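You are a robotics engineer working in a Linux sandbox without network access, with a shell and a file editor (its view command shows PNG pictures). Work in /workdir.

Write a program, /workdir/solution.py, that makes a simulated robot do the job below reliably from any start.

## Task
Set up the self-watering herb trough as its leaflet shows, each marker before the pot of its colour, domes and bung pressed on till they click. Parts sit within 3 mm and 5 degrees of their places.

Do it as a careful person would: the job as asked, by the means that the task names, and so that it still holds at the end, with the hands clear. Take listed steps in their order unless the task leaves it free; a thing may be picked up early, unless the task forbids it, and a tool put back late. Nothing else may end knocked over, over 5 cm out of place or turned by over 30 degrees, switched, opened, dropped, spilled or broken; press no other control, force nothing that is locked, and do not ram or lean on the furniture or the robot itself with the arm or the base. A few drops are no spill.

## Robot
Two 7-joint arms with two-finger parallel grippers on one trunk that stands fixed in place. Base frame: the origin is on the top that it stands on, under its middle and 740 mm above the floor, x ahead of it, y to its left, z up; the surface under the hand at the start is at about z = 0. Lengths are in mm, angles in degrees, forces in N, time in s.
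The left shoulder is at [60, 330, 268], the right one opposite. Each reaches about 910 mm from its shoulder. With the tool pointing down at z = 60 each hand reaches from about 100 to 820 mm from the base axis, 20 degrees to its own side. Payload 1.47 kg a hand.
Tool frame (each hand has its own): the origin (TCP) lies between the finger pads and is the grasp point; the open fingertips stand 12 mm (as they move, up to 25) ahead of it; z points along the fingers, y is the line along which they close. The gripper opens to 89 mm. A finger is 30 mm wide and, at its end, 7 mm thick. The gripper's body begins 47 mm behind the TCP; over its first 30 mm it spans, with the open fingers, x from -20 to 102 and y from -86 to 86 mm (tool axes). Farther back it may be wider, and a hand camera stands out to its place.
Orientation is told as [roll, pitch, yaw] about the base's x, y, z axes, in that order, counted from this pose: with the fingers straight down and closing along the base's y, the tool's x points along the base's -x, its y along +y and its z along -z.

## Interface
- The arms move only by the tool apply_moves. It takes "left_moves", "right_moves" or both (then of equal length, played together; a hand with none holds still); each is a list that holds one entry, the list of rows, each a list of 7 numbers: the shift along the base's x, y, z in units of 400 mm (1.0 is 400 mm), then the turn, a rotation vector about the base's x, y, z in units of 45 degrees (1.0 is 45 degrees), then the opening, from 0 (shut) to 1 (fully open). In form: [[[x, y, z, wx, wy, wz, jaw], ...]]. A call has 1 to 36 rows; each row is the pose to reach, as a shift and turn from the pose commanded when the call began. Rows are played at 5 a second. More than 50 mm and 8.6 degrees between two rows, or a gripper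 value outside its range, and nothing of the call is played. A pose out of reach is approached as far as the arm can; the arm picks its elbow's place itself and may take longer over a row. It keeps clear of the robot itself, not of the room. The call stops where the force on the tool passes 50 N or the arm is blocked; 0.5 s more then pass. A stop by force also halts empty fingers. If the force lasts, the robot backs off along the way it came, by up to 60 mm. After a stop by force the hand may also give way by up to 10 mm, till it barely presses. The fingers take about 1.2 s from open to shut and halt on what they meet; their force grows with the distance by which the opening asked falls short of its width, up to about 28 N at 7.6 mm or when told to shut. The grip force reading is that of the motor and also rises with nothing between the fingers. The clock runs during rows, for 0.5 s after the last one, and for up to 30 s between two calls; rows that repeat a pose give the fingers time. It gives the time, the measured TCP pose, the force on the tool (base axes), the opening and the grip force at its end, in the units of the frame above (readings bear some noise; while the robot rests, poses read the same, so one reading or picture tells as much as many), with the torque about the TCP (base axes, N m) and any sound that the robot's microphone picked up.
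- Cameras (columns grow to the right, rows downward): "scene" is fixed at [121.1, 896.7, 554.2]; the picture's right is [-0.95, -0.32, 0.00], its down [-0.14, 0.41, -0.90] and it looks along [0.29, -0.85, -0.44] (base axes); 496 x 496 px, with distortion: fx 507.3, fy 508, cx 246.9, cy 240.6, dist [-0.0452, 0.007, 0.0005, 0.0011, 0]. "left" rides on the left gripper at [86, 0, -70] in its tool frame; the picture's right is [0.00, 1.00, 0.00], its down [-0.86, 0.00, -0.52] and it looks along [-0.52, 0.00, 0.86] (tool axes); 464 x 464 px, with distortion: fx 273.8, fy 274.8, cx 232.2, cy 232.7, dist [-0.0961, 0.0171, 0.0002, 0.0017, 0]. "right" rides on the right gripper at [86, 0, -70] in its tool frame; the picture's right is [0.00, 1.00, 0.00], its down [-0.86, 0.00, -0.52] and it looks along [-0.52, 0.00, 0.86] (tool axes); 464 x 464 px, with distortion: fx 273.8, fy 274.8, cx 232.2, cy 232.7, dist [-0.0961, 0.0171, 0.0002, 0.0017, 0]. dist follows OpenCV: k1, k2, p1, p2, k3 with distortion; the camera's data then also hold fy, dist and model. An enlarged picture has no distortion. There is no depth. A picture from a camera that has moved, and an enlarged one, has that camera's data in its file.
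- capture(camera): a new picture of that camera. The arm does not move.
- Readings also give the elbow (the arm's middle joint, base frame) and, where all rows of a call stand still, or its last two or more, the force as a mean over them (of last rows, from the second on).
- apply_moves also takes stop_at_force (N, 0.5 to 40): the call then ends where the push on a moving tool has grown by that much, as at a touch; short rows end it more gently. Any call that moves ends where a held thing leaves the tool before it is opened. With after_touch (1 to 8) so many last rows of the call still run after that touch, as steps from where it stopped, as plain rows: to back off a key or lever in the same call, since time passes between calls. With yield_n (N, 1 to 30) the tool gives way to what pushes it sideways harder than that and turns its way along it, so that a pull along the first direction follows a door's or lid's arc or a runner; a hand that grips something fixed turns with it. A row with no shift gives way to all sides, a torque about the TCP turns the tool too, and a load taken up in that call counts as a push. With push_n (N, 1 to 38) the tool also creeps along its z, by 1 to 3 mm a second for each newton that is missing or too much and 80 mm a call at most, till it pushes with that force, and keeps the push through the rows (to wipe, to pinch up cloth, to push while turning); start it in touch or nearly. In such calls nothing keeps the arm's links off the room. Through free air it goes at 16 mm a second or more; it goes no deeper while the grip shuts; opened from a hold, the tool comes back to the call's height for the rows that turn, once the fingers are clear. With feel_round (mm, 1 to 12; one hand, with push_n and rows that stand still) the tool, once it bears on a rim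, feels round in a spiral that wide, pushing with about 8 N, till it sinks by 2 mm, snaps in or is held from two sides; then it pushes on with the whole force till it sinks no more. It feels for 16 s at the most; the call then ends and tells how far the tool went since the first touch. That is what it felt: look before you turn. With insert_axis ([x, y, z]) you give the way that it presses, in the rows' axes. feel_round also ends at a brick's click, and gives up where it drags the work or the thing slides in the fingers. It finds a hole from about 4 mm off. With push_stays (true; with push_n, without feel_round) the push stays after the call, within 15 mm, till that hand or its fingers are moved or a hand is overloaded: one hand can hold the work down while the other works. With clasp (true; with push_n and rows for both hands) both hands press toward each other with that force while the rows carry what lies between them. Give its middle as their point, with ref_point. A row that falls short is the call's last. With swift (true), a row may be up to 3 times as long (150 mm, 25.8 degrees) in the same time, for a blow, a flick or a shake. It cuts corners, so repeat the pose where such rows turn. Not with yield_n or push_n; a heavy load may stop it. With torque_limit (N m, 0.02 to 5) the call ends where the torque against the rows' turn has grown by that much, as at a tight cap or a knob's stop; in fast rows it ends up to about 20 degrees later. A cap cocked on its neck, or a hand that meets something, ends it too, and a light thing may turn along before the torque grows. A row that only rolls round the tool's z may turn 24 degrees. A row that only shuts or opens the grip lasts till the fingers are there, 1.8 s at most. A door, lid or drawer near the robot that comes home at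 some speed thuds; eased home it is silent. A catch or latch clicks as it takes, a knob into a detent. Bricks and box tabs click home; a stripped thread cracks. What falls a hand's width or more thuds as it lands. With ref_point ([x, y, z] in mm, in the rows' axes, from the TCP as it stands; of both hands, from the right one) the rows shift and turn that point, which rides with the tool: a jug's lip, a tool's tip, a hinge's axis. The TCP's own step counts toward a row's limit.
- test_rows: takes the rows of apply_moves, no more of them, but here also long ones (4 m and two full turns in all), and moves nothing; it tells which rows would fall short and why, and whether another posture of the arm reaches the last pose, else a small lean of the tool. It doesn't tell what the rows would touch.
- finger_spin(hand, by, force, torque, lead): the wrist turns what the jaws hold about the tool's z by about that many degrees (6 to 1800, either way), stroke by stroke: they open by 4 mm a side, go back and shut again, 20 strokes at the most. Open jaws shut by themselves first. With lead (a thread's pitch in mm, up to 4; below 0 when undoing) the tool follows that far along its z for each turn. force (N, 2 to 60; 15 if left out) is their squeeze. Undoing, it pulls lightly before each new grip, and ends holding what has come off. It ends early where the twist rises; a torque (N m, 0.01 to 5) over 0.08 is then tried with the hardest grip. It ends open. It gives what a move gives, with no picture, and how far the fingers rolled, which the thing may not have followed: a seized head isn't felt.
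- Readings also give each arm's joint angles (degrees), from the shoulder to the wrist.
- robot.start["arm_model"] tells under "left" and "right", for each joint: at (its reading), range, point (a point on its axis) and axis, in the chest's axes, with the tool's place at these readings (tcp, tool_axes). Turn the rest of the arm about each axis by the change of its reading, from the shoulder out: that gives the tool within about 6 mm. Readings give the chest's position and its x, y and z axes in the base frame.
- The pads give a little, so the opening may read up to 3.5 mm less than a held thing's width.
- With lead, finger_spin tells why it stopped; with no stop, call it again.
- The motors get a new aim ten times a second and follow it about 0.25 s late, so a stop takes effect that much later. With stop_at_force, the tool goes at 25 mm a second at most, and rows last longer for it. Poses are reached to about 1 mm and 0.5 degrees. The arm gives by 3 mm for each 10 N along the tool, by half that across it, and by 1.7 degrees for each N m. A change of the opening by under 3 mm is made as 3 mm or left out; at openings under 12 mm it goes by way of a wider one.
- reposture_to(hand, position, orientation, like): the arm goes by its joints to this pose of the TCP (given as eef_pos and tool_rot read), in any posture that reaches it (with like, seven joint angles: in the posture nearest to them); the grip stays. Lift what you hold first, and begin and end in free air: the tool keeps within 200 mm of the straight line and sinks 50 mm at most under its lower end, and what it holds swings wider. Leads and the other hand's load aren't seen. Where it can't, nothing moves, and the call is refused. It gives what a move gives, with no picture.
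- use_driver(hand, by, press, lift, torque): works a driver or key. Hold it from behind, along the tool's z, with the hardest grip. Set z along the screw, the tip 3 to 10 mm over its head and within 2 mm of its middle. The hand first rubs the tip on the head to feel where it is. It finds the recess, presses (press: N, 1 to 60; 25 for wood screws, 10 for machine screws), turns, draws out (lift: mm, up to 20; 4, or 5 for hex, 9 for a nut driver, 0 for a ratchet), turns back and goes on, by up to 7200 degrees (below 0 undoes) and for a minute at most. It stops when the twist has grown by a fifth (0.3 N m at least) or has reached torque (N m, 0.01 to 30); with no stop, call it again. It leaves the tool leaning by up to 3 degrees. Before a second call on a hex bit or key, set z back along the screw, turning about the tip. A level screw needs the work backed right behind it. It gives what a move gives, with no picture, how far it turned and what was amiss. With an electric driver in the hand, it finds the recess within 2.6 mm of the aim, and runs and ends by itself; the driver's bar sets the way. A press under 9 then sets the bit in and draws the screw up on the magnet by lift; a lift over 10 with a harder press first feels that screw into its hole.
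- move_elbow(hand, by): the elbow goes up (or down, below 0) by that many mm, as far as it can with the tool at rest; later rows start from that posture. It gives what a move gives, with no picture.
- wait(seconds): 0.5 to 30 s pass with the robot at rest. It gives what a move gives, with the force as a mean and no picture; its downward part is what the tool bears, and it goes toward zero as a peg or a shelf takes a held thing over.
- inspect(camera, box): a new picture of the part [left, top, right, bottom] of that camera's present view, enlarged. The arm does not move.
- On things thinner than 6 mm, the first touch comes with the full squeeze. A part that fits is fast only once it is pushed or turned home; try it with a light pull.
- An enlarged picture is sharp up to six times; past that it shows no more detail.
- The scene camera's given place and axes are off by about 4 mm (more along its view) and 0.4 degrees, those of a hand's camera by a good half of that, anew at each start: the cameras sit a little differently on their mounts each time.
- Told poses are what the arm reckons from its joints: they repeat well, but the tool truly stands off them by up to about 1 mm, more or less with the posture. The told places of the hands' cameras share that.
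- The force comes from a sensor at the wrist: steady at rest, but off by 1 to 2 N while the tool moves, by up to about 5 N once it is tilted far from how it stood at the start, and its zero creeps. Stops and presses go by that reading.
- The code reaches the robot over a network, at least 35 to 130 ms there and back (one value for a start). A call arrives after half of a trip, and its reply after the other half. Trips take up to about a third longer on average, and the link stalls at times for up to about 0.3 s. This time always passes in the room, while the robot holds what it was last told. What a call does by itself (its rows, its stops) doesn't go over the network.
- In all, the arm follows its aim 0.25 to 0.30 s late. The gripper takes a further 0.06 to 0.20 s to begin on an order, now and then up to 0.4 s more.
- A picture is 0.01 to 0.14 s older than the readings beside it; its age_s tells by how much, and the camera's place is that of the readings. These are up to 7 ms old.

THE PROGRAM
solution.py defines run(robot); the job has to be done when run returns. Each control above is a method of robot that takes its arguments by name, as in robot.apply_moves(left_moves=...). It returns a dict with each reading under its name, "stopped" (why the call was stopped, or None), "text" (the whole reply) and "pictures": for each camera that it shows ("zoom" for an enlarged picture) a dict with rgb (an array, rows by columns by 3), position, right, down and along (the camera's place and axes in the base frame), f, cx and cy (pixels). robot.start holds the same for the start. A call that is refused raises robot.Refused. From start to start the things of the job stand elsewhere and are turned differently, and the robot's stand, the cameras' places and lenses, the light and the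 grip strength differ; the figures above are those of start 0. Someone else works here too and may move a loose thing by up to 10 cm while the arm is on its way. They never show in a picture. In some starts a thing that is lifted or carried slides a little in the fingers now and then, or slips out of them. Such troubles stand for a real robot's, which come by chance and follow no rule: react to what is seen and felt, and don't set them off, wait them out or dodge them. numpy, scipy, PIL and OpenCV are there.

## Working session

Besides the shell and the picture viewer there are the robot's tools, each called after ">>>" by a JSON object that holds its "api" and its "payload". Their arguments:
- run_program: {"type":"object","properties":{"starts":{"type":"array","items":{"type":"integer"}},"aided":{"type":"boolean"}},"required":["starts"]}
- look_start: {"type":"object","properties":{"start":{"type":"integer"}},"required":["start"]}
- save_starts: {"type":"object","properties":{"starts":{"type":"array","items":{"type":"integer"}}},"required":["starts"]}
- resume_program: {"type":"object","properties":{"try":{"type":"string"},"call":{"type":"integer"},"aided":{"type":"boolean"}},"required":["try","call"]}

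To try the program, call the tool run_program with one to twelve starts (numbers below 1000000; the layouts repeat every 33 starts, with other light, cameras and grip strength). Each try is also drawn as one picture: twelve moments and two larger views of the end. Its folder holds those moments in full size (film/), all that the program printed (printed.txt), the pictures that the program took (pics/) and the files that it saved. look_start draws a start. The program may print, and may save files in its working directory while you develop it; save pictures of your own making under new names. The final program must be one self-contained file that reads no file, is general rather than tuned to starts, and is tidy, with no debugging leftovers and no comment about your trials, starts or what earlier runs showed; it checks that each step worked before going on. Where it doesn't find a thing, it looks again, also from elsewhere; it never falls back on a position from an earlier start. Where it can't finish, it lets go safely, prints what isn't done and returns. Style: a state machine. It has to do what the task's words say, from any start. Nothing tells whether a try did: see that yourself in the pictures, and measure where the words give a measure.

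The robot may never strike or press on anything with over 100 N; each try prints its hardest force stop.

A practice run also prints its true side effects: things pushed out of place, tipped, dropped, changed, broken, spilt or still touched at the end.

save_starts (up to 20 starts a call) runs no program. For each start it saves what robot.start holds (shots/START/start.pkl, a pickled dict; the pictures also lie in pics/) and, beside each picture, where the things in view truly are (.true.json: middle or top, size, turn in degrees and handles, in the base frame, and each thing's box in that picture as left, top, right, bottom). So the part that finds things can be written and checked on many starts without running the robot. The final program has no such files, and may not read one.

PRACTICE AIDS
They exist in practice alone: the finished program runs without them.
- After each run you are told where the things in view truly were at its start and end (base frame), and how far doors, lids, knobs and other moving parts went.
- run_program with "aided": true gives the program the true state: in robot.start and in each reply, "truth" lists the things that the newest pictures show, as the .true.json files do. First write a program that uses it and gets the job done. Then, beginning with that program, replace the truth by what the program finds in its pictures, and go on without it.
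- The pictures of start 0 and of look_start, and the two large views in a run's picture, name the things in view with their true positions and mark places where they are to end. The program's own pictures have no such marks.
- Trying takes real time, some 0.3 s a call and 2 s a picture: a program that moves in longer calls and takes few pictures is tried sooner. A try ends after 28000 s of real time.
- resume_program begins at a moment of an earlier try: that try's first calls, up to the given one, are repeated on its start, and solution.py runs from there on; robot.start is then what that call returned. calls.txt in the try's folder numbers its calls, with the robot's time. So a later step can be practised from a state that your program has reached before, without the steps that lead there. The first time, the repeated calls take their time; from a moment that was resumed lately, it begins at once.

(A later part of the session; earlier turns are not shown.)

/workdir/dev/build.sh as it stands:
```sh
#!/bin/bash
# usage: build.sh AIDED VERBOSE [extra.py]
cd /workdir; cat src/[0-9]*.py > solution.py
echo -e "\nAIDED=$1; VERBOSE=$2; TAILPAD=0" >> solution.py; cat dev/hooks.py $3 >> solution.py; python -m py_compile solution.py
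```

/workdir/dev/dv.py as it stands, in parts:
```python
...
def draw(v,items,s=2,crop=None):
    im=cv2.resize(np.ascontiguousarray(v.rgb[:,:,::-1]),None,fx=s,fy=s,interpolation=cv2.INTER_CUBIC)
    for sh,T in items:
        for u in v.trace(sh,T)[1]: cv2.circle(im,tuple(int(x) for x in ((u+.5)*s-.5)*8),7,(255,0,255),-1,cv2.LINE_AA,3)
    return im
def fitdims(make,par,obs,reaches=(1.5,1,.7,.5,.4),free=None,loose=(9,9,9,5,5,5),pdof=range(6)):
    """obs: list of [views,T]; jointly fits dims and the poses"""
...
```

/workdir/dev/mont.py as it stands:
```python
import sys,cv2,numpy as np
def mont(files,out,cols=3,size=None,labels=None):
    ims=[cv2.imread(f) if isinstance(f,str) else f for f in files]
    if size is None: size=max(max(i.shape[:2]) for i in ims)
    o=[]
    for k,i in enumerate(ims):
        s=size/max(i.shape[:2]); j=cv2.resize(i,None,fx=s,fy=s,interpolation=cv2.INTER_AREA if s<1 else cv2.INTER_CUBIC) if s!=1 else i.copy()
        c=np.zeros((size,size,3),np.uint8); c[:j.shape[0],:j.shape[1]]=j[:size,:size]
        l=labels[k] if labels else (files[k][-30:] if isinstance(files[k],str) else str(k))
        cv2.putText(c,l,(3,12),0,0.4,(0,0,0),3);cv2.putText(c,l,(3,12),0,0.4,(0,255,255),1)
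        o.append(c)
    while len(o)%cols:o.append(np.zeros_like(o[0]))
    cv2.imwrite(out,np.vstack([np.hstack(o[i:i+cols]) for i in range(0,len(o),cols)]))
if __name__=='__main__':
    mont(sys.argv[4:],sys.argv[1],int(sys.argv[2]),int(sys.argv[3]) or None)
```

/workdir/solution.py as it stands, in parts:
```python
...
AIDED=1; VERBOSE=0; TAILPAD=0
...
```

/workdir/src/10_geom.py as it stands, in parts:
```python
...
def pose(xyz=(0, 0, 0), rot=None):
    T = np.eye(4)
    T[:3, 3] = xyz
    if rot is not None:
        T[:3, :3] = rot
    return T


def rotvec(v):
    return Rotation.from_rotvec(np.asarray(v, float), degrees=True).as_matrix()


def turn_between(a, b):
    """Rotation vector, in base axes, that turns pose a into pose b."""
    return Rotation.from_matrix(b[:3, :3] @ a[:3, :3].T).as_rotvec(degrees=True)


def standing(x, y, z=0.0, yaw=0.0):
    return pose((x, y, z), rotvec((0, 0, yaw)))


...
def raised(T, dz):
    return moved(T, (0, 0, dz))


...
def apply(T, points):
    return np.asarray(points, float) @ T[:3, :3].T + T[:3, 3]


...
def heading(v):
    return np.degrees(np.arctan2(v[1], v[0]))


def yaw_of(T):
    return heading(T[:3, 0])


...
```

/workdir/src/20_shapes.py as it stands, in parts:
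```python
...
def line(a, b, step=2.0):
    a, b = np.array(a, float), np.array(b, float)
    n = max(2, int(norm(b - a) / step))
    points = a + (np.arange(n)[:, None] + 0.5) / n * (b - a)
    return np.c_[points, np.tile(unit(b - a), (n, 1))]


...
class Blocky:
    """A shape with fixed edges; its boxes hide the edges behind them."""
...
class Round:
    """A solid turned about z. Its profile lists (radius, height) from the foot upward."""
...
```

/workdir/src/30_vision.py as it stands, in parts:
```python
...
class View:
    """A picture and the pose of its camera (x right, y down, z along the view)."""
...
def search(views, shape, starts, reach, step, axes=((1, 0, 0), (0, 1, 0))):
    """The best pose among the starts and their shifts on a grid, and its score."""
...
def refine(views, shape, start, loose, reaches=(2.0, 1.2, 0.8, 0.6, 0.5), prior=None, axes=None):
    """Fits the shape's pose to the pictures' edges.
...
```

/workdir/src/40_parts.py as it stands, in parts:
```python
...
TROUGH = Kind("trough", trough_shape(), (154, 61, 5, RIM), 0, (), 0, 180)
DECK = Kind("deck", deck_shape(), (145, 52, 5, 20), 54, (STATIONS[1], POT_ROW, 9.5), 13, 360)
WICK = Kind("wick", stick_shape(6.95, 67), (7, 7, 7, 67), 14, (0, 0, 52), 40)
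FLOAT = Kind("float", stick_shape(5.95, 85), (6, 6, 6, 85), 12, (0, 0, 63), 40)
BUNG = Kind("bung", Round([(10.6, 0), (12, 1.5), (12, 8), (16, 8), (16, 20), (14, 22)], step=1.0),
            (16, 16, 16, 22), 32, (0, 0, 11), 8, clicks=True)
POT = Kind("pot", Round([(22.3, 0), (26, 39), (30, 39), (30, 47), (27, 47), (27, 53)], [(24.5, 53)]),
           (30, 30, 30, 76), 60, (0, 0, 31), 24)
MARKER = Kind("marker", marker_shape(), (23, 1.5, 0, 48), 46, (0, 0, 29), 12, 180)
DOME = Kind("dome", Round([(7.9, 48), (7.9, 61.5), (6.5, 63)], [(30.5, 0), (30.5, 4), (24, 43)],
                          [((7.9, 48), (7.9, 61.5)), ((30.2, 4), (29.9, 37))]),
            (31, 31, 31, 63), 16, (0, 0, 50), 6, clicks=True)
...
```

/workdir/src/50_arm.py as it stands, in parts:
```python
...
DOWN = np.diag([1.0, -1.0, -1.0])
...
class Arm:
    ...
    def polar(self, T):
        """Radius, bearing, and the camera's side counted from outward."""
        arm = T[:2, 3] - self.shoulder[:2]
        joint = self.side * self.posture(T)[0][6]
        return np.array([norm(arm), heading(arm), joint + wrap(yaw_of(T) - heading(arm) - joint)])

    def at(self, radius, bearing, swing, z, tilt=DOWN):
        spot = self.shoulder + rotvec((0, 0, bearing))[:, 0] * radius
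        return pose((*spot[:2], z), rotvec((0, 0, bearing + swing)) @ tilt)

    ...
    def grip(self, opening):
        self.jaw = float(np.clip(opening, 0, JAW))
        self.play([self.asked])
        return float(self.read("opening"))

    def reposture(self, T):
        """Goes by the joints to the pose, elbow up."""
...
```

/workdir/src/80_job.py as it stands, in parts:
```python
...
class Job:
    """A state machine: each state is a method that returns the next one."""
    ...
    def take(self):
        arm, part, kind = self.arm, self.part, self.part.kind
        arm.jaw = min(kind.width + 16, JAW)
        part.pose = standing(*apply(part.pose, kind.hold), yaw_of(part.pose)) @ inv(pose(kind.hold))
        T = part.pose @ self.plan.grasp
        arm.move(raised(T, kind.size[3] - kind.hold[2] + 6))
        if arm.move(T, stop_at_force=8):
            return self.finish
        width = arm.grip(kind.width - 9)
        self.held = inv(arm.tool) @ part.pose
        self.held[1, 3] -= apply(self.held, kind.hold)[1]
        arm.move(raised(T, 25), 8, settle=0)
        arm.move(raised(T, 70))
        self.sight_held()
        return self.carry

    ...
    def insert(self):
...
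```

```bash
cd /workdir; sed -e 's/stopped in row.*got/STOP/' -e 's/stop_at_force/saf/' runs/012_start0/printed.txt | grep -v "sight\|held" | cut -c1-220 | head -120
```

```text
   calibrated True [-0.9  -0.17  0.31] [-0.01 -0.03 -0.12]
   calibrated True [ 0.32 -1.49  8.32] [-0.16 -0.18 -0.04]
parts 15 fixtures 0
== deck t=37.6 left cost 1.27 lean -0 polar [517. -33.  18.] [407. -43.  27.] q [-42. -14.  -3. 103.  -1.  90.   1.]
     l 49.0 n1 {'saf': 8} err [ 0.58  0.39 -0.2 ] [-0.03 -0.1  -0.17] F [-0.3 -0.3  0. ] M [ 0.06 -0.04 -0.01] op 70.0 0.1
     l 60.4 n10 {'saf': 11} err [ 0.75 -0.8   4.42] [0.05 0.12 0.13] F [-0.1  0.  -1.5] M [-0.02 -0.02  0.02] op 52.0 27.9 STOP
   in [0.8  0.75 0.43] [-0.13  0.05  0.13]
== wick t=63.6 left cost 0.67 lean 10 polar [188. -43.  -9.] [365. -34.   4.] q [  2.  -5.  41. 138.   5.  46.  24.]
     l 71.2 n1 {'saf': 8} err [0.3  0.28 0.04] [-0.12  0.16  0.03] F [-0.1 -0.2  0.4] M [ 0.02 -0.01  0.  ] op 30.0 0.1
     l 85.1 n20 {'saf': 11} err [ 0.18 -0.43  3.31] [ 0.09 -0.04 -0.06] F [-2.9  1.5  9.2] M [0.08 0.09 0.  ] op 13.6 19.6
   in [ 0.38  0.07 -0.69] [ 0.08  0.06 -0.06]
== wick t=88.7 left cost 1.14 lean 10 polar [153. -31.  -6.] [413. -44.  -2.] q [  5.  -8.  29. 136.   5.  60.  -1.]
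     l 96.3 n1 {'saf': 8} err [0.06 0.32 0.13] [0.04 0.22 0.02] F [-0.4 -0.2  0.1] M [ 0.03 -0.06 -0.01] op 30.0 0.1
     l 110.5 n20 {'saf': 11} err [ 0.28 -0.02  3.35] [0.16 0.04 0.07] F [-2.4  2.5  8.8] M [0.07 0.08 0.  ] op 14.0 19.9
   in [-0.2   0.22 -0.64] [-0.04  0.15  0.07]
== wick t=114.1 left cost 1.51 lean 20 polar [132. -12.   5.] [473. -51.   5.] q [ 11.   3.  33. 126.  -2.  62.  -0.]
     l 121.2 n1 {'saf': 8} err [-0.13  0.27  0.71] [ 0.17 -0.12 -0.07] F [ 0.  -0.3  0.5] M [ 0.05 -0.02 -0.02] op 30.0 0.0
     l 136.2 n21 {'saf': 11} err [ 0.72 -0.67  4.18] [-0.23 -0.12  0.01] F [-0.8  0.9  9.2] M [0.15 0.04 0.  ] op 13.6 19.7
   in [0.41 1.29 0.14] [ 0.23 -0.14  0.01]
== float t=140.0 left cost 0.54 lean -0 polar [225. -51.  -1.] [522. -54.  -7.] q [ 21.  23.  34. 102. -10.  77.  12.]
     l 146.8 n1 {'saf': 8} err [0.5  0.54 0.28] [-0.06  0.08  0.  ] F [-0.1 -0.4  0.5] M [ 0.07 -0.02  0.01] op 28.0 0.1
     l 161.3 n21 {'saf': 11} err [ 0.32 -0.15  4.07] [ 0.02  0.1  -0.03] F [-2.1  3.5  9.1] M [0.12 0.1  0.  ] op 12.0 19.3
   in [0.12 0.17 0.07] [-0.1   0.01 -0.03]
== bung t=164.9 right cost 1.83 lean -0 polar [397.  23. -45.] [352.  43. -44.] q [-43. -14.  -2. 103.  -0.  91.   0.]
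     r 182.9 n1 {'saf': 8} err [-0.18  0.09  0.1 ] [ 0.06 -0.13  0.1 ] F [ 0.3  0.7 -0.2] M [-0.09  0.04 -0.01] op 48.4 0.1
     r 193.8 n8 {'saf': 11} err [ 0.6  -0.08  9.39] [-0.02 -0.09  0.01] F [ 0.1 -0.1  0.8] M [-0.02  0.03 -0.01] op 32.0 26.0 STOP
   in [ 0.69 -0.12  5.39] [-0.02 -0.09  0.01]
   in [-1.34  0.53 -0.8 ] [ 0.48  0.21 -0.09]
     r 205.9 n9 {'saf': 4} err [0.51 0.45 5.32] [ 0.24 -0.21 -0.2 ] F [0.1 0.  0.9] M [-0.01  0.03  0.  ] op 0.0 22.9 STOP
     r 208.2 n6 {'push_n': 12} err [ 0.3  0.4 -0.3] [-0.14  0.04 -0.  ] F [-2.4 -2.7 12.7] M [-0.17  0.21  0.  ] op 0.0 22.2
   pressed [ 1.13 -0.33 -0.02] [-0.   0.2  0.2]
     r 210.3 n6 {'push_n': 22} err [ 0.22  0.3  -1.22] [-0.34  0.24  0.1 ] F [-8.4 -6.5 23. ] M [-0.23  0.24  0.  ] op 0.0 21.9 heard: snap
   pressed [ 1.13 -0.33  0.98] [-0.1 -0.1  0.1]
     r 212.6 n6 {'push_n': 30} err [ 0.17  0.33 -0.92] [-0.25  0.18 -0.03] F [-8.2 -7.4 27.3] M [-0.31  0.28  0.01] op 0.0 22.0
   pressed [ 1.18 -0.42  0.98] [-0.1 -0.1  0.2]
     r 214.7 n6 {'push_n': 38} err [ 0.23  0.34 -0.69] [-0.28  0.08 -0.02] F [-12.3 -11.7  38.7] M [-0.35  0.36  0.  ] op 0.0 22.3
   pressed [ 1.32 -0.46  0.98] [-0.2 -0.1  0.2]
     r 216.2 n2  err [ -0.09  -0.25 -14.08] [0.09 0.05 0.3 ] F [ 0.2  0.4 -0.2] M [-0.05  0.01  0.  ] op 0.0 18.8
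== basil pot t=216.2 left cost 0.50 lean -0 polar [380.   1.  -4.] [358. -34.   4.] q [-44. -14.  -1. 103.  -0.  90.   0.]
     l 232.8 n2 {'saf': 8} err [-0.19 -0.46 -0.08] [-0.2  -0.09  0.1 ] F [-0.4 -0.4  0.3] M [ 0.06 -0.04  0.  ] op 76.4 0.0
     l 245.7 n14 {'saf': 11} err [ 1.04 -0.75  4.94] [ 0.16 -0.12 -0.21] F [-0.6  0.4  1.4] M [ 0.   -0.05  0.  ] op 59.2 27.4 STOP
   in [-0.59 -1.16  0.93] [-0.12 -0.17 -0.21]
== mint pot t=248.9 left cost 0.62 lean -0 polar [515.  10.   1.] [409. -44. -17.] q [ -2. -20.  35. 144.  15.  53.  -8.]
     l 257.9 n2 {'saf': 8} err [0.27 0.4  0.12] [-0.12  0.08 -0.3 ] F [-0.3  0.2  0.5] M [-0.01 -0.02 -0.01] op 76.0 0.1
     l 272.3 n14 {'saf': 11} err [ 0.23 -0.62  5.13] [-0.12 -0.32 -0.02] F [-0.8 -0.1  1. ] M [ 0.05 -0.06  0.01] op 59.2 27.2 STOP
   in [-0.32  0.84  1.13] [ 0.2   0.28 -0.02]
== thyme pot t=275.6 right cost 0.54 lean -0 polar [369.  69.   7.] [421.  46.  14.] q [-42. -14.  -3. 103.  -0.  91.   0.]
     r 296.1 n2 {'saf': 8} err [-0.43  0.06  0.39] [0.05 0.19 0.2 ] F [-0.5  0.5 -0.1] M [-0.06 -0.08  0.  ] op 76.0 0.2
     r 308.9 n14 {'saf': 11} err [ 1.46 -0.01  5.68] [-0.18 -0.05 -0.19] F [0.1 0.4 0.4] M [-0.09  0.02  0.  ] op 59.6 27.1 STOP
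   in [ 1.41 -0.54  1.69] [-0.18 -0.01 -0.19]
== basil marker t=312.3 right cost 1.53 lean 20 polar [151.  -6.  18.] [515.  63. 117.] q [ -9.  -7.  54. 133.   8.  52. -20.]
     r 319.7 n1 {'saf': 8} err [0.03 0.33 0.17] [-0.09 -0.02  0.13] F [ 0.   0.7 -0.1] M [-0.09 -0.02  0.05] op 62.4 0.0
     r 339.3 n9 {'saf': 11} err [0.46 0.42 3.06] [ 0.06 -0.32 -0.09] F [-0.6 -2.3  6.8] M [-0.1  -0.03 -0.04] op 46.0 27.8
   in [ 0.46 -0.77 -0.87] [-0.32 -0.06 -0.09]
== mint marker t=343.1 right cost 1.04 lean 10 polar [181.  51. -39.] [449.  58. 122.] q [ 17.  15.  57. 120. -45.  54. -79.]
     r 357.7 n1 {'saf': 8} err [ 0.26 -0.14 -0.14] [ 0.12 -0.08 -0.1 ] F [-0.2  0.3  0. ] M [-0.03 -0.04  0.01] op 62.0 0.0
     r 377.4 n9 {'saf': 11} err [-0.12  0.62  3.99] [ 0.07 -0.   -0.05] F [-2.8 -2.3  8.7] M [-0.12  0.14 -0.01] op 46.0 22.7
   in [ 0.68  0.12 -0.01] [ 0.   -0.07 -0.05]
== thyme marker t=381.4 right cost 1.45 lean 20 polar [148.  25. -13.] [382.  53. 127.] q [  42.   -4.   21.  134.  -16.   45. -105.]
     r 395.5 n1 {'saf': 8} err [ 0.38 -0.36 -0.11] [0.14 0.23 0.08] F [-0.2  0.7  0.3] M [-0.08 -0.06  0.04] op 62.0 0.1
     r 414.7 n9 {'saf': 11} err [ 0.05 -0.09 14.3 ] [-0.   -0.05  0.02] F [-0.2  0.4  0.7] M [-0.05  0.04 -0.04] op 46.0 27.9 STOP
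   in [-0.1  -0.1  10.31] [-0.05  0.    0.02]
   in [-2.22 -4.67 -1.88] [-1.05  0.37 -0.07]
== dome t=425.9 right cost 0.54 lean -0 polar [235. -13.  -5.] [546.  57.   2.] q [ 44. -20.  18. 153. -32.  38. -93.]
     r 441.3 n1 {'saf': 8} err [-0.4   0.32  0.  ] [-0.  -0.   0.1] F [-0.4  0.3  0.2] M [-0.03 -0.07  0.  ] op 32.0 0.0
     r 454.9 n7 {'saf': 11} err [0.59 0.72 4.8 ] [ 0.15 -0.04  0.06] F [-0.4 -1.1  7.9] M [-0.12  0.15  0.  ] op 16.0 19.6
   in [ 0.72 -0.85  0.79] [-0.08 -0.13  0.06]
     l 475.8 n9 {'saf': 4} err [0.53 0.07 6.68] [ 0.17 -0.1  -0.1 ] F [-0.2 -0.4  0.9] M [ 0.04 -0.04  0.  ] op 0.0 19.5 STOP
     l 478.0 n6 {'push_n': 12} err [ 1.5 -0.6  0. ] [-0.31  0.06 -0.  ] F [-2.9  0.8 12. ] M [ 0.02  0.05 -0.01] op 0.0 22.2
   pressed [ 2.02 -0.56 -1.68] [-0.1  0.1  0.1]
     l 480.2 n6 {'push_n': 22} err [ 2.12 -1.25 -1.2 ] [-0.33 -0.13 -0.  ] F [-4.7  1.7 21.3] M [0.08 0.1  0.  ] op 0.0 21.7 heard: snap
   pressed [ 3.29 -0.37 -0.48] [-0.1  0.3  0.1]
     l 482.4 n6 {'push_n': 30} err [ 0.9 -0.6  0.4] [-0.1  -0.17  0.  ] F [-5.6  2.2 29. ] M [ 0.17  0.15 -0.01] op 0.0 22.1
   pressed [ 4.37 -0.3  -0.88] [-0.1  0.5  0.1]
     l 484.8 n6 {'push_n': 38} err [ 1.98 -1.25  0.4 ] [-0.04 -0.27 -0.1 ] F [-7.3  3.5 37. ] M [ 0.15  0.21 -0.06] op 0.0 22.0
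   pressed [ 5.89 -0.25 -0.98] [-0.   0.6  0.2]
     l 486.1 n2  err [ -5.17   2.67 -19.52] [ 0.16  0.48 -0.1 ] F [-0.4 -0.2  0. ] M [ 0.03 -0.05 -0.01] op 0.0 19.4
== dome t=486.1 right cost 0.55 lean -0 polar [330. -32.  -2.] [481.  52.   7.] q [-43. -14.  -2. 103.  -0.  91.   0.]
     r 499.3 n1 {'saf': 8} err [ 0.47 -0.18  0.07] [-0. -0. -0.] F [0.2 0.5 0. ] M [-0.07  0.01  0.  ] op 32.0 0.1
     r 513.5 n7 {'saf': 11} err [0.84 1.03 6.68] [-0.1  -0.13 -0.21] F [-0.4  0.2  1.6] M [-0.01 -0.06  0.  ] op 16.0 19.8 STOP
   in [ 1.36 -0.05  2.67] [-0.16 -0.03 -0.21]
     l 532.2 n9 {'saf': 4} err [ 0.27 -0.52  6.55] [ 0.07 -0.07  0.3 ] F [-0.5  0.1  1.4] M [ 0.02 -0.02 -0.01] op 0.0 19.2 STOP
     l 534.5 n6 {'push_n': 12} err [ 0.5 -0.7  0. ] [-0.07 -0.21  0.  ] F [-2.3  1.  10.3] M [ 0.05  0.05 -0.03] op 0.0 22.1
   pressed [ 1.41  0.31 -1.55] [ 0.2  0.2 -0.3]
     l 536.7 n6 {'push_n': 22} err [ 1.78 -1.32 -0.8 ] [-0.26 -0.37  0.  ] F [-4.4  2.  22.8] M [ 0.12  0.17 -0.01] op 0.0 22.0 heard: snap
   pressed [ 2.96 -0.11 -0.75] [ 0.2  0.5 -0.3]
     l 538.9 n6 {'push_n': 30} err [ 0.7 -0.6  0. ] [ 0.   -0.14 -0.2 ] F [-5.7  2.9 28.7] M [ 0.13  0.18 -0.05] op 0.0 21.7
   pressed [ 3.88 -0.18 -0.75] [ 0.3  0.6 -0.1]
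     l 541.0 n6 {'push_n': 38} err [ 1.72 -2.15  0.5 ] [-0.14 -0.39 -0.05] F [-6.2  4.1 37.5] M [ 0.17  0.24 -0.02] op 0.0 22.5
   pressed [ 5.93  0.17 -1.25] [ 0.4  0.9 -0.2]
     l 542.4 n2  err [ -4.53   4.48 -21.05] [0.35 0.64 0.2 ] F [-0.2 -0.2  0.3] M [ 0.03 -0.02 -0.01] op 0.0 19.6
== dome t=542.4 right cost 0.62 lean -0 polar [509.   3.   6.] [422.  46.  -2.] q [-43. -13.  -2. 103.  -0.  91.   0.]
     r 557.7 n1 {'saf': 8} err [ 0.02 -0.13 -0.13] [-0.02  0.1   0.2 ] F [-0.4  0.2  0.3] M [-0.03 -0.07  0.  ] op 32.0 0.0
     r 570.0 n7 {'saf': 11} err [1.22 1.24 6.88] [-0.08  0.03 -0.11] F [ 0.3 -0.1  1.4] M [0.01 0.04 0.  ] op 16.0 19.8 STOP
   in [-1.58  0.42  2.88] [ 0.02 -0.08 -0.11]
     r 578.0 n9 {'saf': 4} err [0.37 0.4  6.44] [ 0.07  0.07 -0.2 ] F [0.  0.1 1.1] M [-0.04  0.03  0.  ] op 0.0 22.6 STOP
     r 580.2 n6 {'push_n': 12} err [ 0.7  0.1 -0.4] [ 0.07 -0.21 -0.  ] F [-1.9 -1.3 11.7] M [-0.04  0.1   0.  ] op 0.0 21.9
   pressed [ 1.11  0.4  -1.04] [-0.   0.2  0.2]
     r 582.4 n6 {'push_n': 22} err [ 1.62  1.38 -0.8 ] [ 0.12 -0.37 -0.1 ] F [-3.8 -3.  22.7] M [-0.14  0.15  0.01] op 0.0 22.0 heard: snap
   pressed [ 2.8   0.26 -0.54] [-0.1  0.4  0.3]
     r 584.6 n6 {'push_n': 30} err [1.3 1.1 0.4] [ 0.14 -0.14  0.1 ] F [-5.  -3.5 30.5] M [-0.24  0.22  0.01] op 0.0 21.6
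   pressed [ 4.5   0.4  -0.94] [-0.1  0.6  0.2]
     r 586.8 n6 {'push_n': 38} err [1.78 1.62 0.3 ] [ 0.18 -0.32  0.07] F [-6.5 -4.4 37.7] M [-0.25  0.19  0.01] op 0.0 21.5
   pressed [ 5.63  0.4  -0.94] [-0.2  0.8  0.2]
     r 588.2 n2  err [ -4.43  -3.4  -20.56] [-0.36  0.63  0.5 ] F [-0.1  0.7  0.4] M [-0.1  -0.03  0.  ] op 0.0 23.1
real 696 done []
```

View /workdir/runs/012_start0/film.png

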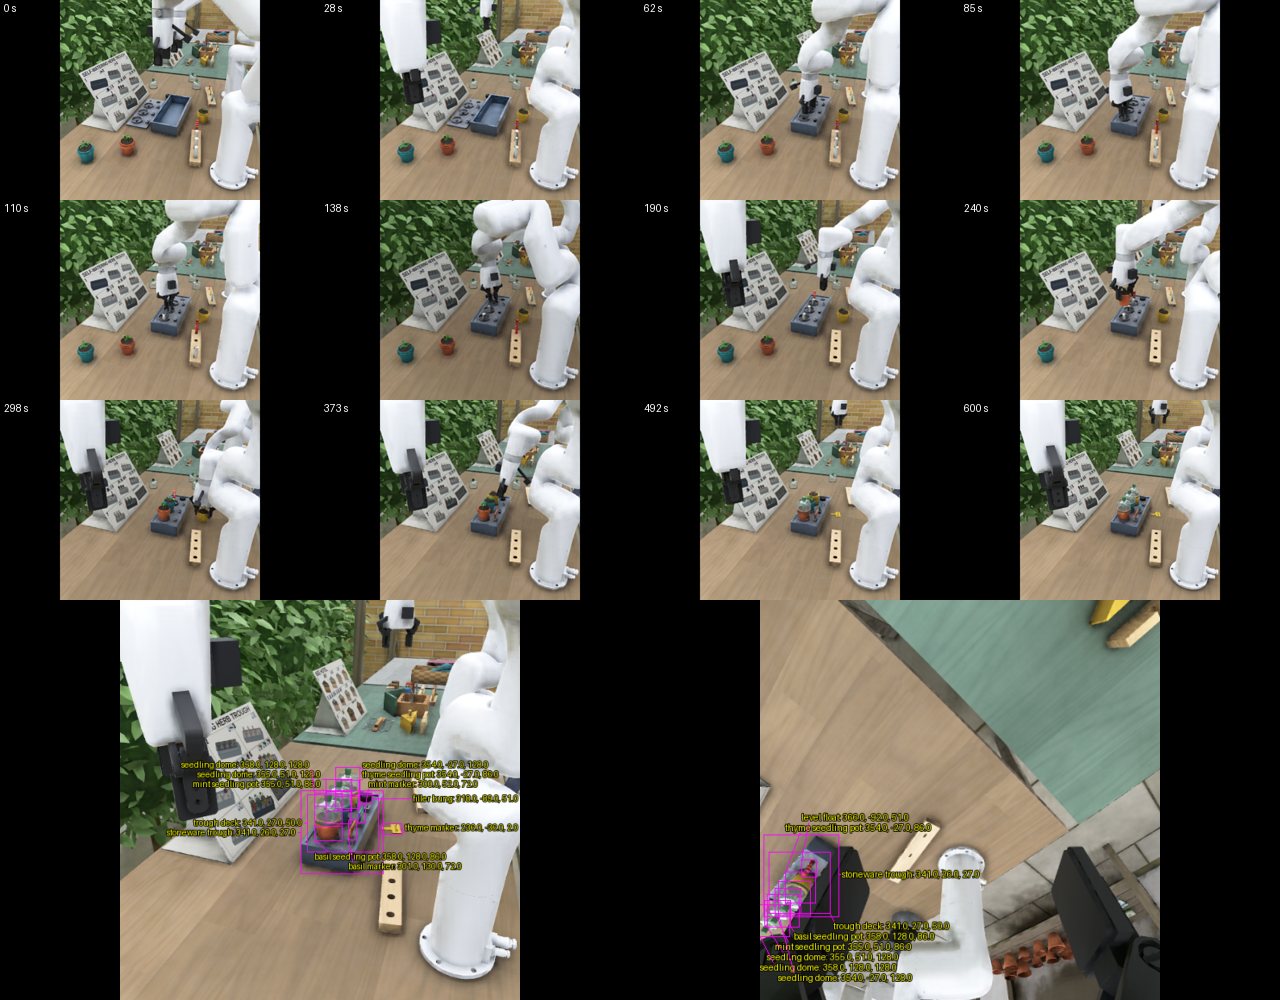

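```bash
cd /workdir
grep -A14 "== thyme marker" runs/012_start0/printed.txt | cut -c1-260; grep "sight\|held" runs/012_start0/printed.txt | sed -n 46,56p| cut -c1-150; cd runs/012_start0; python ../../dev/mont.py /tmp/m.png 4 464 ov_04[5-9].jpg ov_05[3-9].jpg
```

```text
== thyme marker t=381.4 right cost 1.45 lean 20 polar [148.  25. -13.] [382.  53. 127.] q [  42.   -4.   21.  134.  -16.   45. -105.]
   sight marker #55 at [ 188.17 -267.12    3.88] d [ 2.17  0.88 -1.12] [ 1.05 -3.95 -0.46] sc 0.79 sh 0.97
     r 395.5 n1 {'stop_at_force': 8} err [ 0.38 -0.36 -0.11] [0.14 0.23 0.08] F [-0.2  0.7  0.3] M [-0.08 -0.06  0.04] op 62.0 0.1
   held marker #56 at [ 183.96 -267.35   73.46] d [-1.72 -0.28 -0.55] [ 0.42 -2.06  0.25] sc 0.80 sh 0.88
   held marker #57 at [295.01 -27.1  113.37] d [-4.59  0.08 -0.53] [0.1  4.65 0.29] sc 0.78 sh 0.76
   sight deck #58 at [341.16  26.07  39.03] d [ 0.66 -0.02 -0.36] [ 0.01 -0.14 -0.  ] sc 0.89 sh 0.96
     r 414.7 n9 {'stop_at_force': 11} err [ 0.05 -0.09 14.3 ] [-0.   -0.05  0.02] F [-0.2  0.4  0.7] M [-0.05  0.04 -0.04] op 46.0 27.9 stopped in row 7 (right hand): the force on the tool changed by as much as was asked; the commanded pose now lies on the row
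   in [-0.1  -0.1  10.31] [-0.05  0.    0.02]
     r 422.7 n1 {'push_n': 10, 'feel_round': 4, 'insert_axis': [0, 0, -1]} err [  3.6  -1.8 -12.4] [-0.37 -0.99 -0.08] F [ 0.3 -0.4  1.3] M [-0.08 -0.02 -0.04] op 46.0 26.7 the right tool went since the first touch: [3.6, -2.1, -12.3] stopped in row 3 (right h
   in [-2.22 -4.67 -1.88] [-1.05  0.37 -0.07]
   sight marker #59 at [295.76 -30.03  44.85] d [-4.89 -2.49 -2.25] [ 1.17  0.64 -0.71] sc -0.02 sh 0.25
== dome t=425.9 right cost 0.54 lean -0 polar [235. -13.  -5.] [546.  57.   2.] q [ 44. -20.  18. 153. -32.  38. -93.]
   sight dome #60 at [ 288.85 -383.31   -0.9 ] d [-0.15  0.69 -0.9 ] [ 0.01  0.17 -0.  ] sc 0.61 sh 0.75
     r 441.3 n1 {'stop_at_force': 8} err [-0.4   0.32  0.  ] [-0.  -0.   0.1] F [-0.4  0.3  0.2] M [-0.03 -0.07  0.  ] op 32.0 0.0
   held dome #61 at [ 289.99 -383.46   69.3 ] d [-0.1   0.02 -0.1 ] [ 0.04  0.22 -0.  ] sc 0.65 sh 0.84
   sight pot #44 at [354.78 -28.27  47.92] d [ 0.85 -0.4   0.97] [-0.13  0.   -0.  ] sc 0.78 sh 0.75
   sight marker #45 at [ 205.07 -345.48    3.76] d [ 3.07  1.52 -1.24] [ 1.18 -5.42 -0.19] sc 0.74 sh 0.98
   held marker #46 at [ 200.48 -347.13   73.27] d [-1.4  -0.29 -0.36] [ 0.64 -3.3  -0.04] sc 0.77 sh 0.83
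   held marker #47 at [301.41 129.13 113.2 ] d [ 0.27  0.06 -0.02] [ 0.09 -0.39  0.15] sc 0.80 sh 0.86
   sight deck #48 at [341.67  26.41  39.26] d [1.3  0.16 0.27] [-0.05 -0.24  0.03] sc 0.90 sh 0.98
   sight marker #49 at [299.14 129.18  46.46] d [-3.38  0.43 -0.68] [ 0.09  2.52 -0.16] sc 0.78 sh 0.91
   sight marker #50 at [ 171.73 -189.      3.56] d [ 1.73  1.   -1.44] [ 0.76 -3.5  -0.32] sc 0.84 sh 0.98
   held marker #51 at [ 169.89 -189.21   72.98] d [ 0.21  0.01 -0.62] [ 0.71 -3.31 -0.09] sc 0.72 sh 0.83
   held marker #52 at [301.02  50.82 109.3 ] d [-0.6  -0.12 -4.74] [-0.08  0.65  0.29] sc 0.40 sh 0.65
   sight deck #53 at [340.5   26.08  39.4 ] d [-1.17 -0.32  0.14] [ 0.01  0.05 -0.07] sc 0.84 sh 0.96
   sight marker #54 at [300.62  51.07  45.79] d [-0.12  0.6  -1.67] [ 0.25 -2.67  0.09] sc 0.66 sh 0.91
```

View /tmp/m.png

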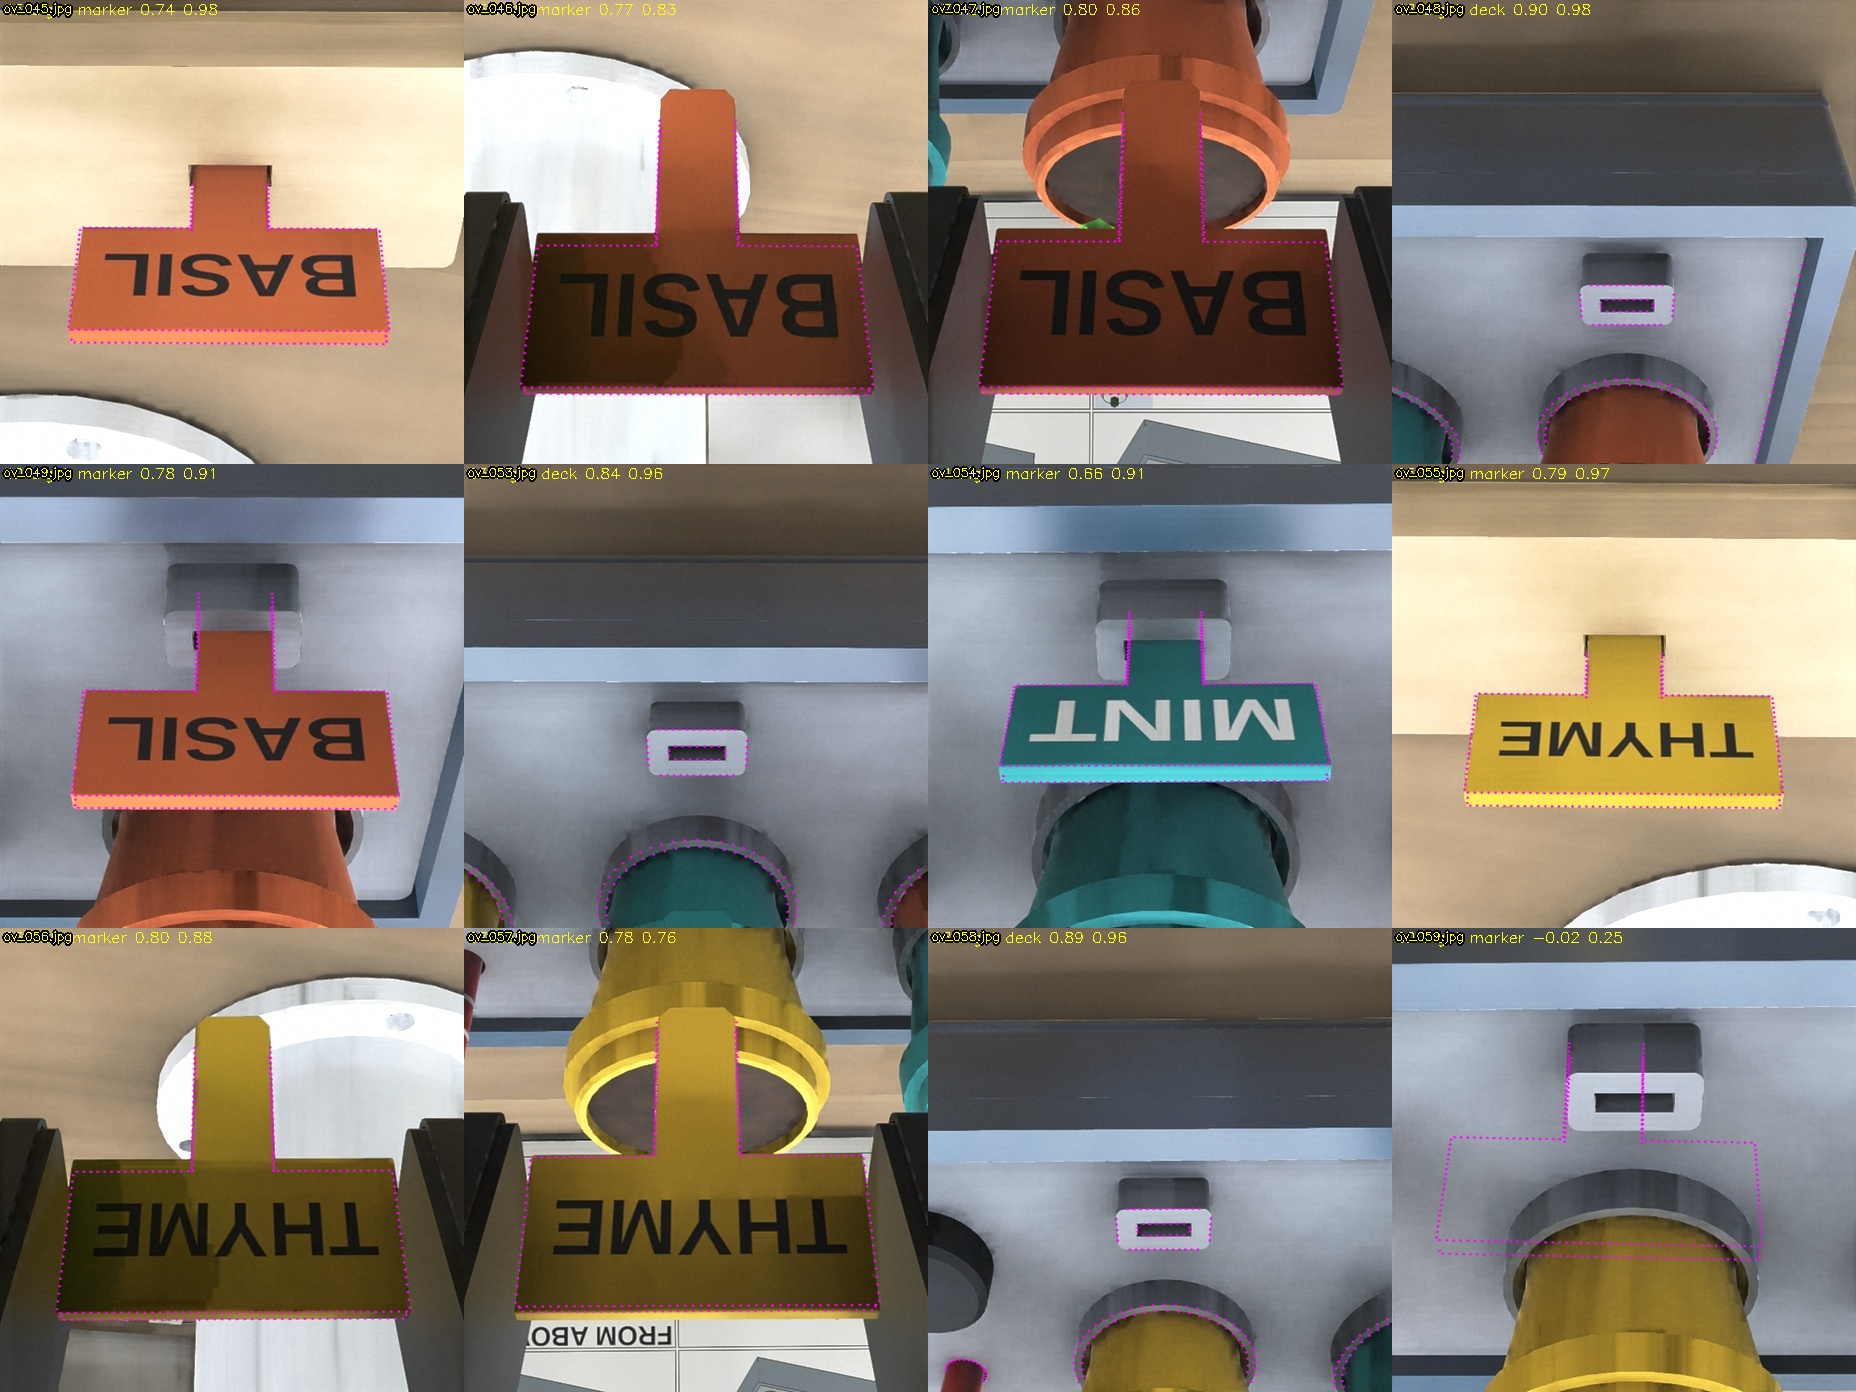

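```bash
cd /workdir; cat >> dev/dv.py <<'E'
KN={k.name:k for k in (TROUGH,DECK,WICK,FLOAT,BUNG,POT,MARKER,DOME)}
def views_of(l): return [View(p,c,[(KN[s].shape if isinstance(s,str) else Blocky([np.zeros((0,6))],[(a-.3,b+.3) for a,b in s]),t) for s,t in sc]) for p,c,sc in l['views']]
def load(run): return pickle.load(open(glob.glob(f'/workdir/runs/{run}*/log.pkl')[0],'rb'))
E
cat > /tmp/a.py <<'E'
import sys; sys.path.insert(0,'/workdir/dev')
from dv import *
L=[l for l in load('012') if 'kind' in l]
def marker(p):
    a,z,t,c=p['a'],p['z'],p['t'],p['c']; e=[]
    for y in (-t,t):
        e+=[line((-23,y,48),(23,y,48),.8),line((-4,y,0),(4,y,0),.3)]
        for s in (-1,1): e+=[line((s*23,y,z),(s*23,y,48),.8),line((s*a,y,z),(s*23,y,z),.8),line((s*a,y,3),(s*a,y,z),.8),line((s*a,y,p['cz']),(s*(a-c),y,0),.3)]
    return Blocky(e,[((-23,-t,z),(23,t,48)),((-a,-t,0),(a,t,z+1))])
p=dict(a=6,z=26,t=1.5,c=1.5,cz=1.5); obs=[]
for l in L:
    if l['kind']=='marker' and l['tag']=='held':
        vs=views_of(l); G=l['guess']; T0=standing(*apply(G,(0,0,40)),yaw_of(G))@pose((0,0,-40))
        T,sc=search(vs,marker(p),[T0],6,.5,[(1,0,0),(0,0,1)]); T,q=refine(vs,marker(p),T,(3,3,3,3,3,3),(2,1.5,1,.7,.5)); obs.append([vs,T]); print(l['n'],T[:3,3]-T0[:3,3],turn_between(T0,T),sc,q)
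p=fitdims(marker,p,obs,(1,.7,.5,.4,.3))
for vs,T in obs: print(T[:3,3],turn_between(standing(0,0,0,yaw_of(T)),T))
ims=[draw(o[0][0],[(marker(p),o[1])]) for o in obs[1::2]]
def stick(p): return Round([(p['r']-1.5,0),(p['r'],p['z0']),(p['r'],p['L']-p['c']),(p['rt'],p['L'])],step=.7)
for k,r,Ln in (('wick',7,67),('float',6,85)):
    obs=[[views_of(l),l['T']] for l in L if l['kind']==k and l['tag']=='held']
    q=fitdims(stick,dict(r=r,z0=1.5,L=Ln,c=1.5,rt=r-1.5),obs,(1,.7,.5,.4),['r','c','rt'],pdof=(0,1))
    ims+=[draw(obs[1][0][0],[(stick(q),obs[1][1])])]
ims.append(cv2.imread('runs/012_start0/ov_072.jpg')); ims.append(cv2.imread('runs/012_start0/ov_073.jpg')); ims.append(cv2.imread('runs/012_start0/ov_074.jpg'))
mont(ims,'/tmp/m.png',4,480)
for l in L:
    if l['tag']=='held' and l['kind']!='marker': print(l['n'],l['kind'],l['T'][:3,3]-l['guess'][:3,3],turn_between(l['guess'],l['T']))
E
python /tmp/a.py
```

```text
46 [-1.88 -0.41 -0.34] [ 0.44 -2.48  0.06] 0.84392503844502 0.9917582417582418
47 [ 0.11 -0.06  0.06] [-0.13 -0.48 -0.16] 0.8046607124789348 0.9862637362637363
51 [-1.95 -0.43 -0.81] [ 0.2  -0.92 -0.06] 0.8097683542317472 0.9834254143646409
52 [ 2.4  -0.19 -6.43] [-0.19 -2.64  0.06] 0.5813628673278282 0.9751381215469613
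56 [-2.27 -0.08 -0.55] [ 0.7  -1.3   0.41] 0.8626638445589881 0.989010989010989
57 [ 0.24 -0.02  0.01] [ 0.02 -0.47  0.55] 0.8760534344201298 0.978021978021978
{'a': 6.14, 'z': 25.97, 't': 1.44, 'c': 1.69, 'cz': 2.16} med 0.043
[ 200.28 -347.19   73.43] [ 0.4 -2.3  0. ]
[301.35 129.1  113.38] [-0.1  -0.62  0.  ]
[ 168.18 -189.57   73.11] [ 0.13 -0.79  0.  ]
[303.57  50.74 107.82] [-0.23 -2.7   0.  ]
[ 183.8  -267.4    73.65] [ 0.64 -1.02 -0.  ]
[299.72 -27.14 114.06] [ 0.   -0.63 -0.  ]
{'r': 7.06, 'z0': 1.5, 'L': 67.0, 'c': 1.96, 'rt': 4.97} med 0.07
{'r': 5.91, 'z0': 1.5, 'L': 85.0, 'c': 1.55, 'rt': 4.46} med 0.103
1 deck [-1.28  0.3   0.15] [-0.16  0.04 -0.05]
2 deck [-0.04  0.02 -0.04] [-0.01 -0.02  0.01]
6 wick [-0.84  1.04 -1.19] [0.24 0.29 0.02]
7 wick [ 0.27 -0.31 -1.61] [-0.18 -0.09  0.02]
11 wick [-1.05  0.46 -1.01] [0.1  0.48 0.04]
12 wick [-0.3   0.27 -0.61] [-0.4  -0.26  0.02]
16 wick [ 0.18 -0.01 -0.11] [ 0.03  0.2  -0.  ]
17 wick [-1.33  1.49 -1.7 ] [ 0.51  0.45 -0.01]
21 float [-0.47 -0.06 -0.01] [-0.19  0.36  0.  ]
22 float [-0.08  0.04 -0.03] [-0.08  0.12 -0.  ]
26 bung [-0.77  0.29 -1.28] [ 0.46  0.25 -0.  ]
27 bung [-0.18  0.1  -0.21] [ 0.23 -0.12  0.  ]
31 pot [-0.24 -0.05  0.15] [-0.16 -0.02 -0.  ]
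32 pot [ 0.07 -0.05  0.04] [ 0.01 -0.03  0.  ]
36 pot [-0.13 -0.04  0.44] [-0.08  0.03 -0.  ]
37 pot [ 0.01  0.02 -0.11] [-0.06 -0.07  0.  ]
41 pot [ 0.06 -0.04  0.1 ] [-0.26  0.05 -0.  ]
42 pot [0.   0.21 0.33] [ 0.01  0.15 -0.  ]
61 dome [-0.1   0.02 -0.1 ] [ 0.04  0.22 -0.  ]
62 dome [-0.01  0.1   0.09] [0.1  0.03 0.  ]
66 dome [ 0.04  0.05 -0.16] [0.19 0.14 0.  ]
67 dome [-0.01  0.06  0.01] [0.03 0.   0.  ]
71 dome [0.06 0.1  0.09] [ 0.05  0.2  -0.  ]
72 dome [0.03 0.04 0.1 ] [ 0.04  0.02 -0.  ]
```

View /tmp/m.png

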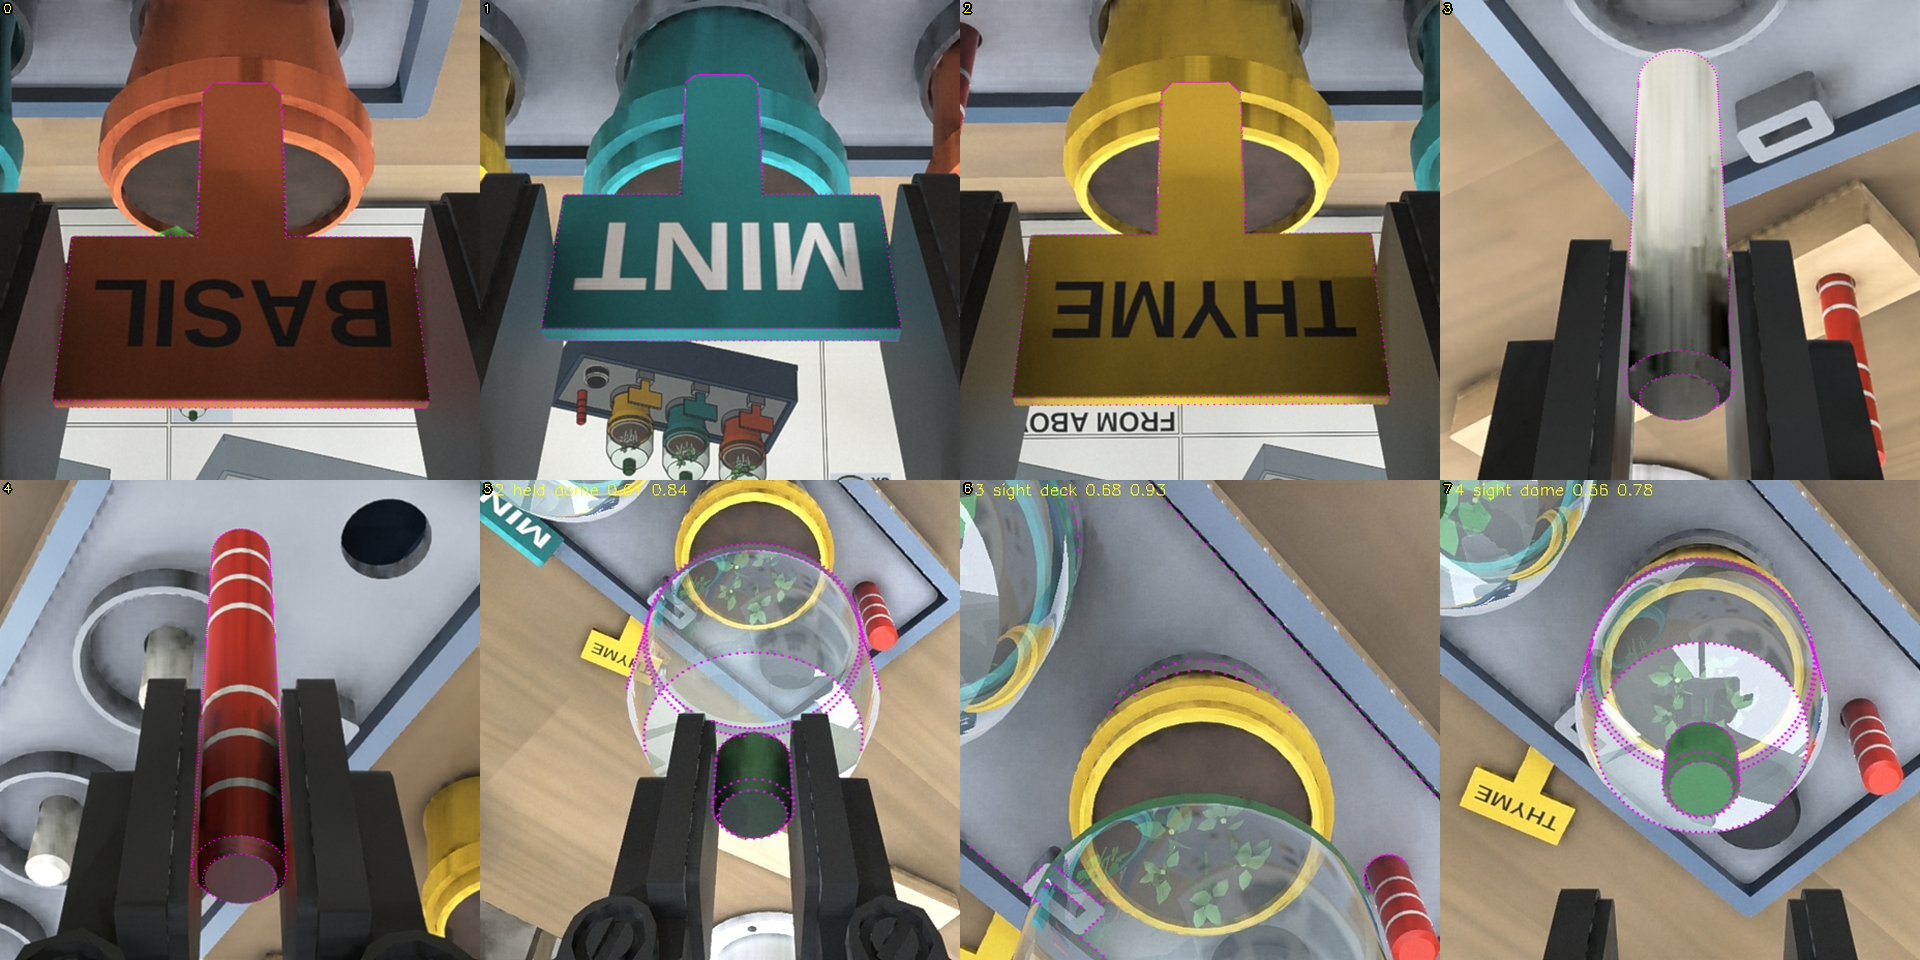

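```bash
cd /workdir; cat > /tmp/p.py <<'E'
def run(robot):
    J=Job(robot); L,R=J.arms
    L.reposture(L.at(400,45,0,400)); R.reposture(R.at(400,-45,0,400))
    for mover,other in ((R,L),(L,R)):
      S=other.side
      for park in ((400,45,400),(430,85,450),(520,55,450)):
        mover.reposture(mover.at(420,-45*S,0,400)); other.reposture(other.at(park[0],park[1]*S,0,park[2])); mover.reposture(mover.at(430,40*S,0,200)); mover.grip(55)
        print(mover.name,park)
        for be in (-5,-45,-80):
            out=[]
            for z in (95,190):
              for cam in (180,0):
                lo,hi=90,250
                for _ in range(4):
                    m=(lo+hi)/2; p=other.at(m,be*S,0,z)[:3,3]; b=heading(p-mover.shoulder)
                    T=pose(p,rotvec((0,0,cam))@DOWN)
                    if mover.polar(T)[0]>690: T=pose(p,rotvec((0,0,b))@rotvec((0,-8,0))@rotvec((0,0,cam-b))@DOWN)
                    s=mover.tool; mid=raised(mover.at(430,40*S,mover.polar(T)[2],200),0)
                    rows=[[*map(float,(X[:3,3]-s[:3,3])/400),*map(float,turn_between(s,X)/45),.62] for X in (mid,T)]
                    x=robot.test_rows(**{mover.name+'_moves':[rows]})['text']
                    if 'other arm' in x: lo=m
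                    elif 'every row' in x: hi=m
                    else: hi=-m; break
                out.append(round(hi))
            print('  ',be,out)
E
dev/build.sh 0 0 /tmp/p.py
```

```text
(no output)
```

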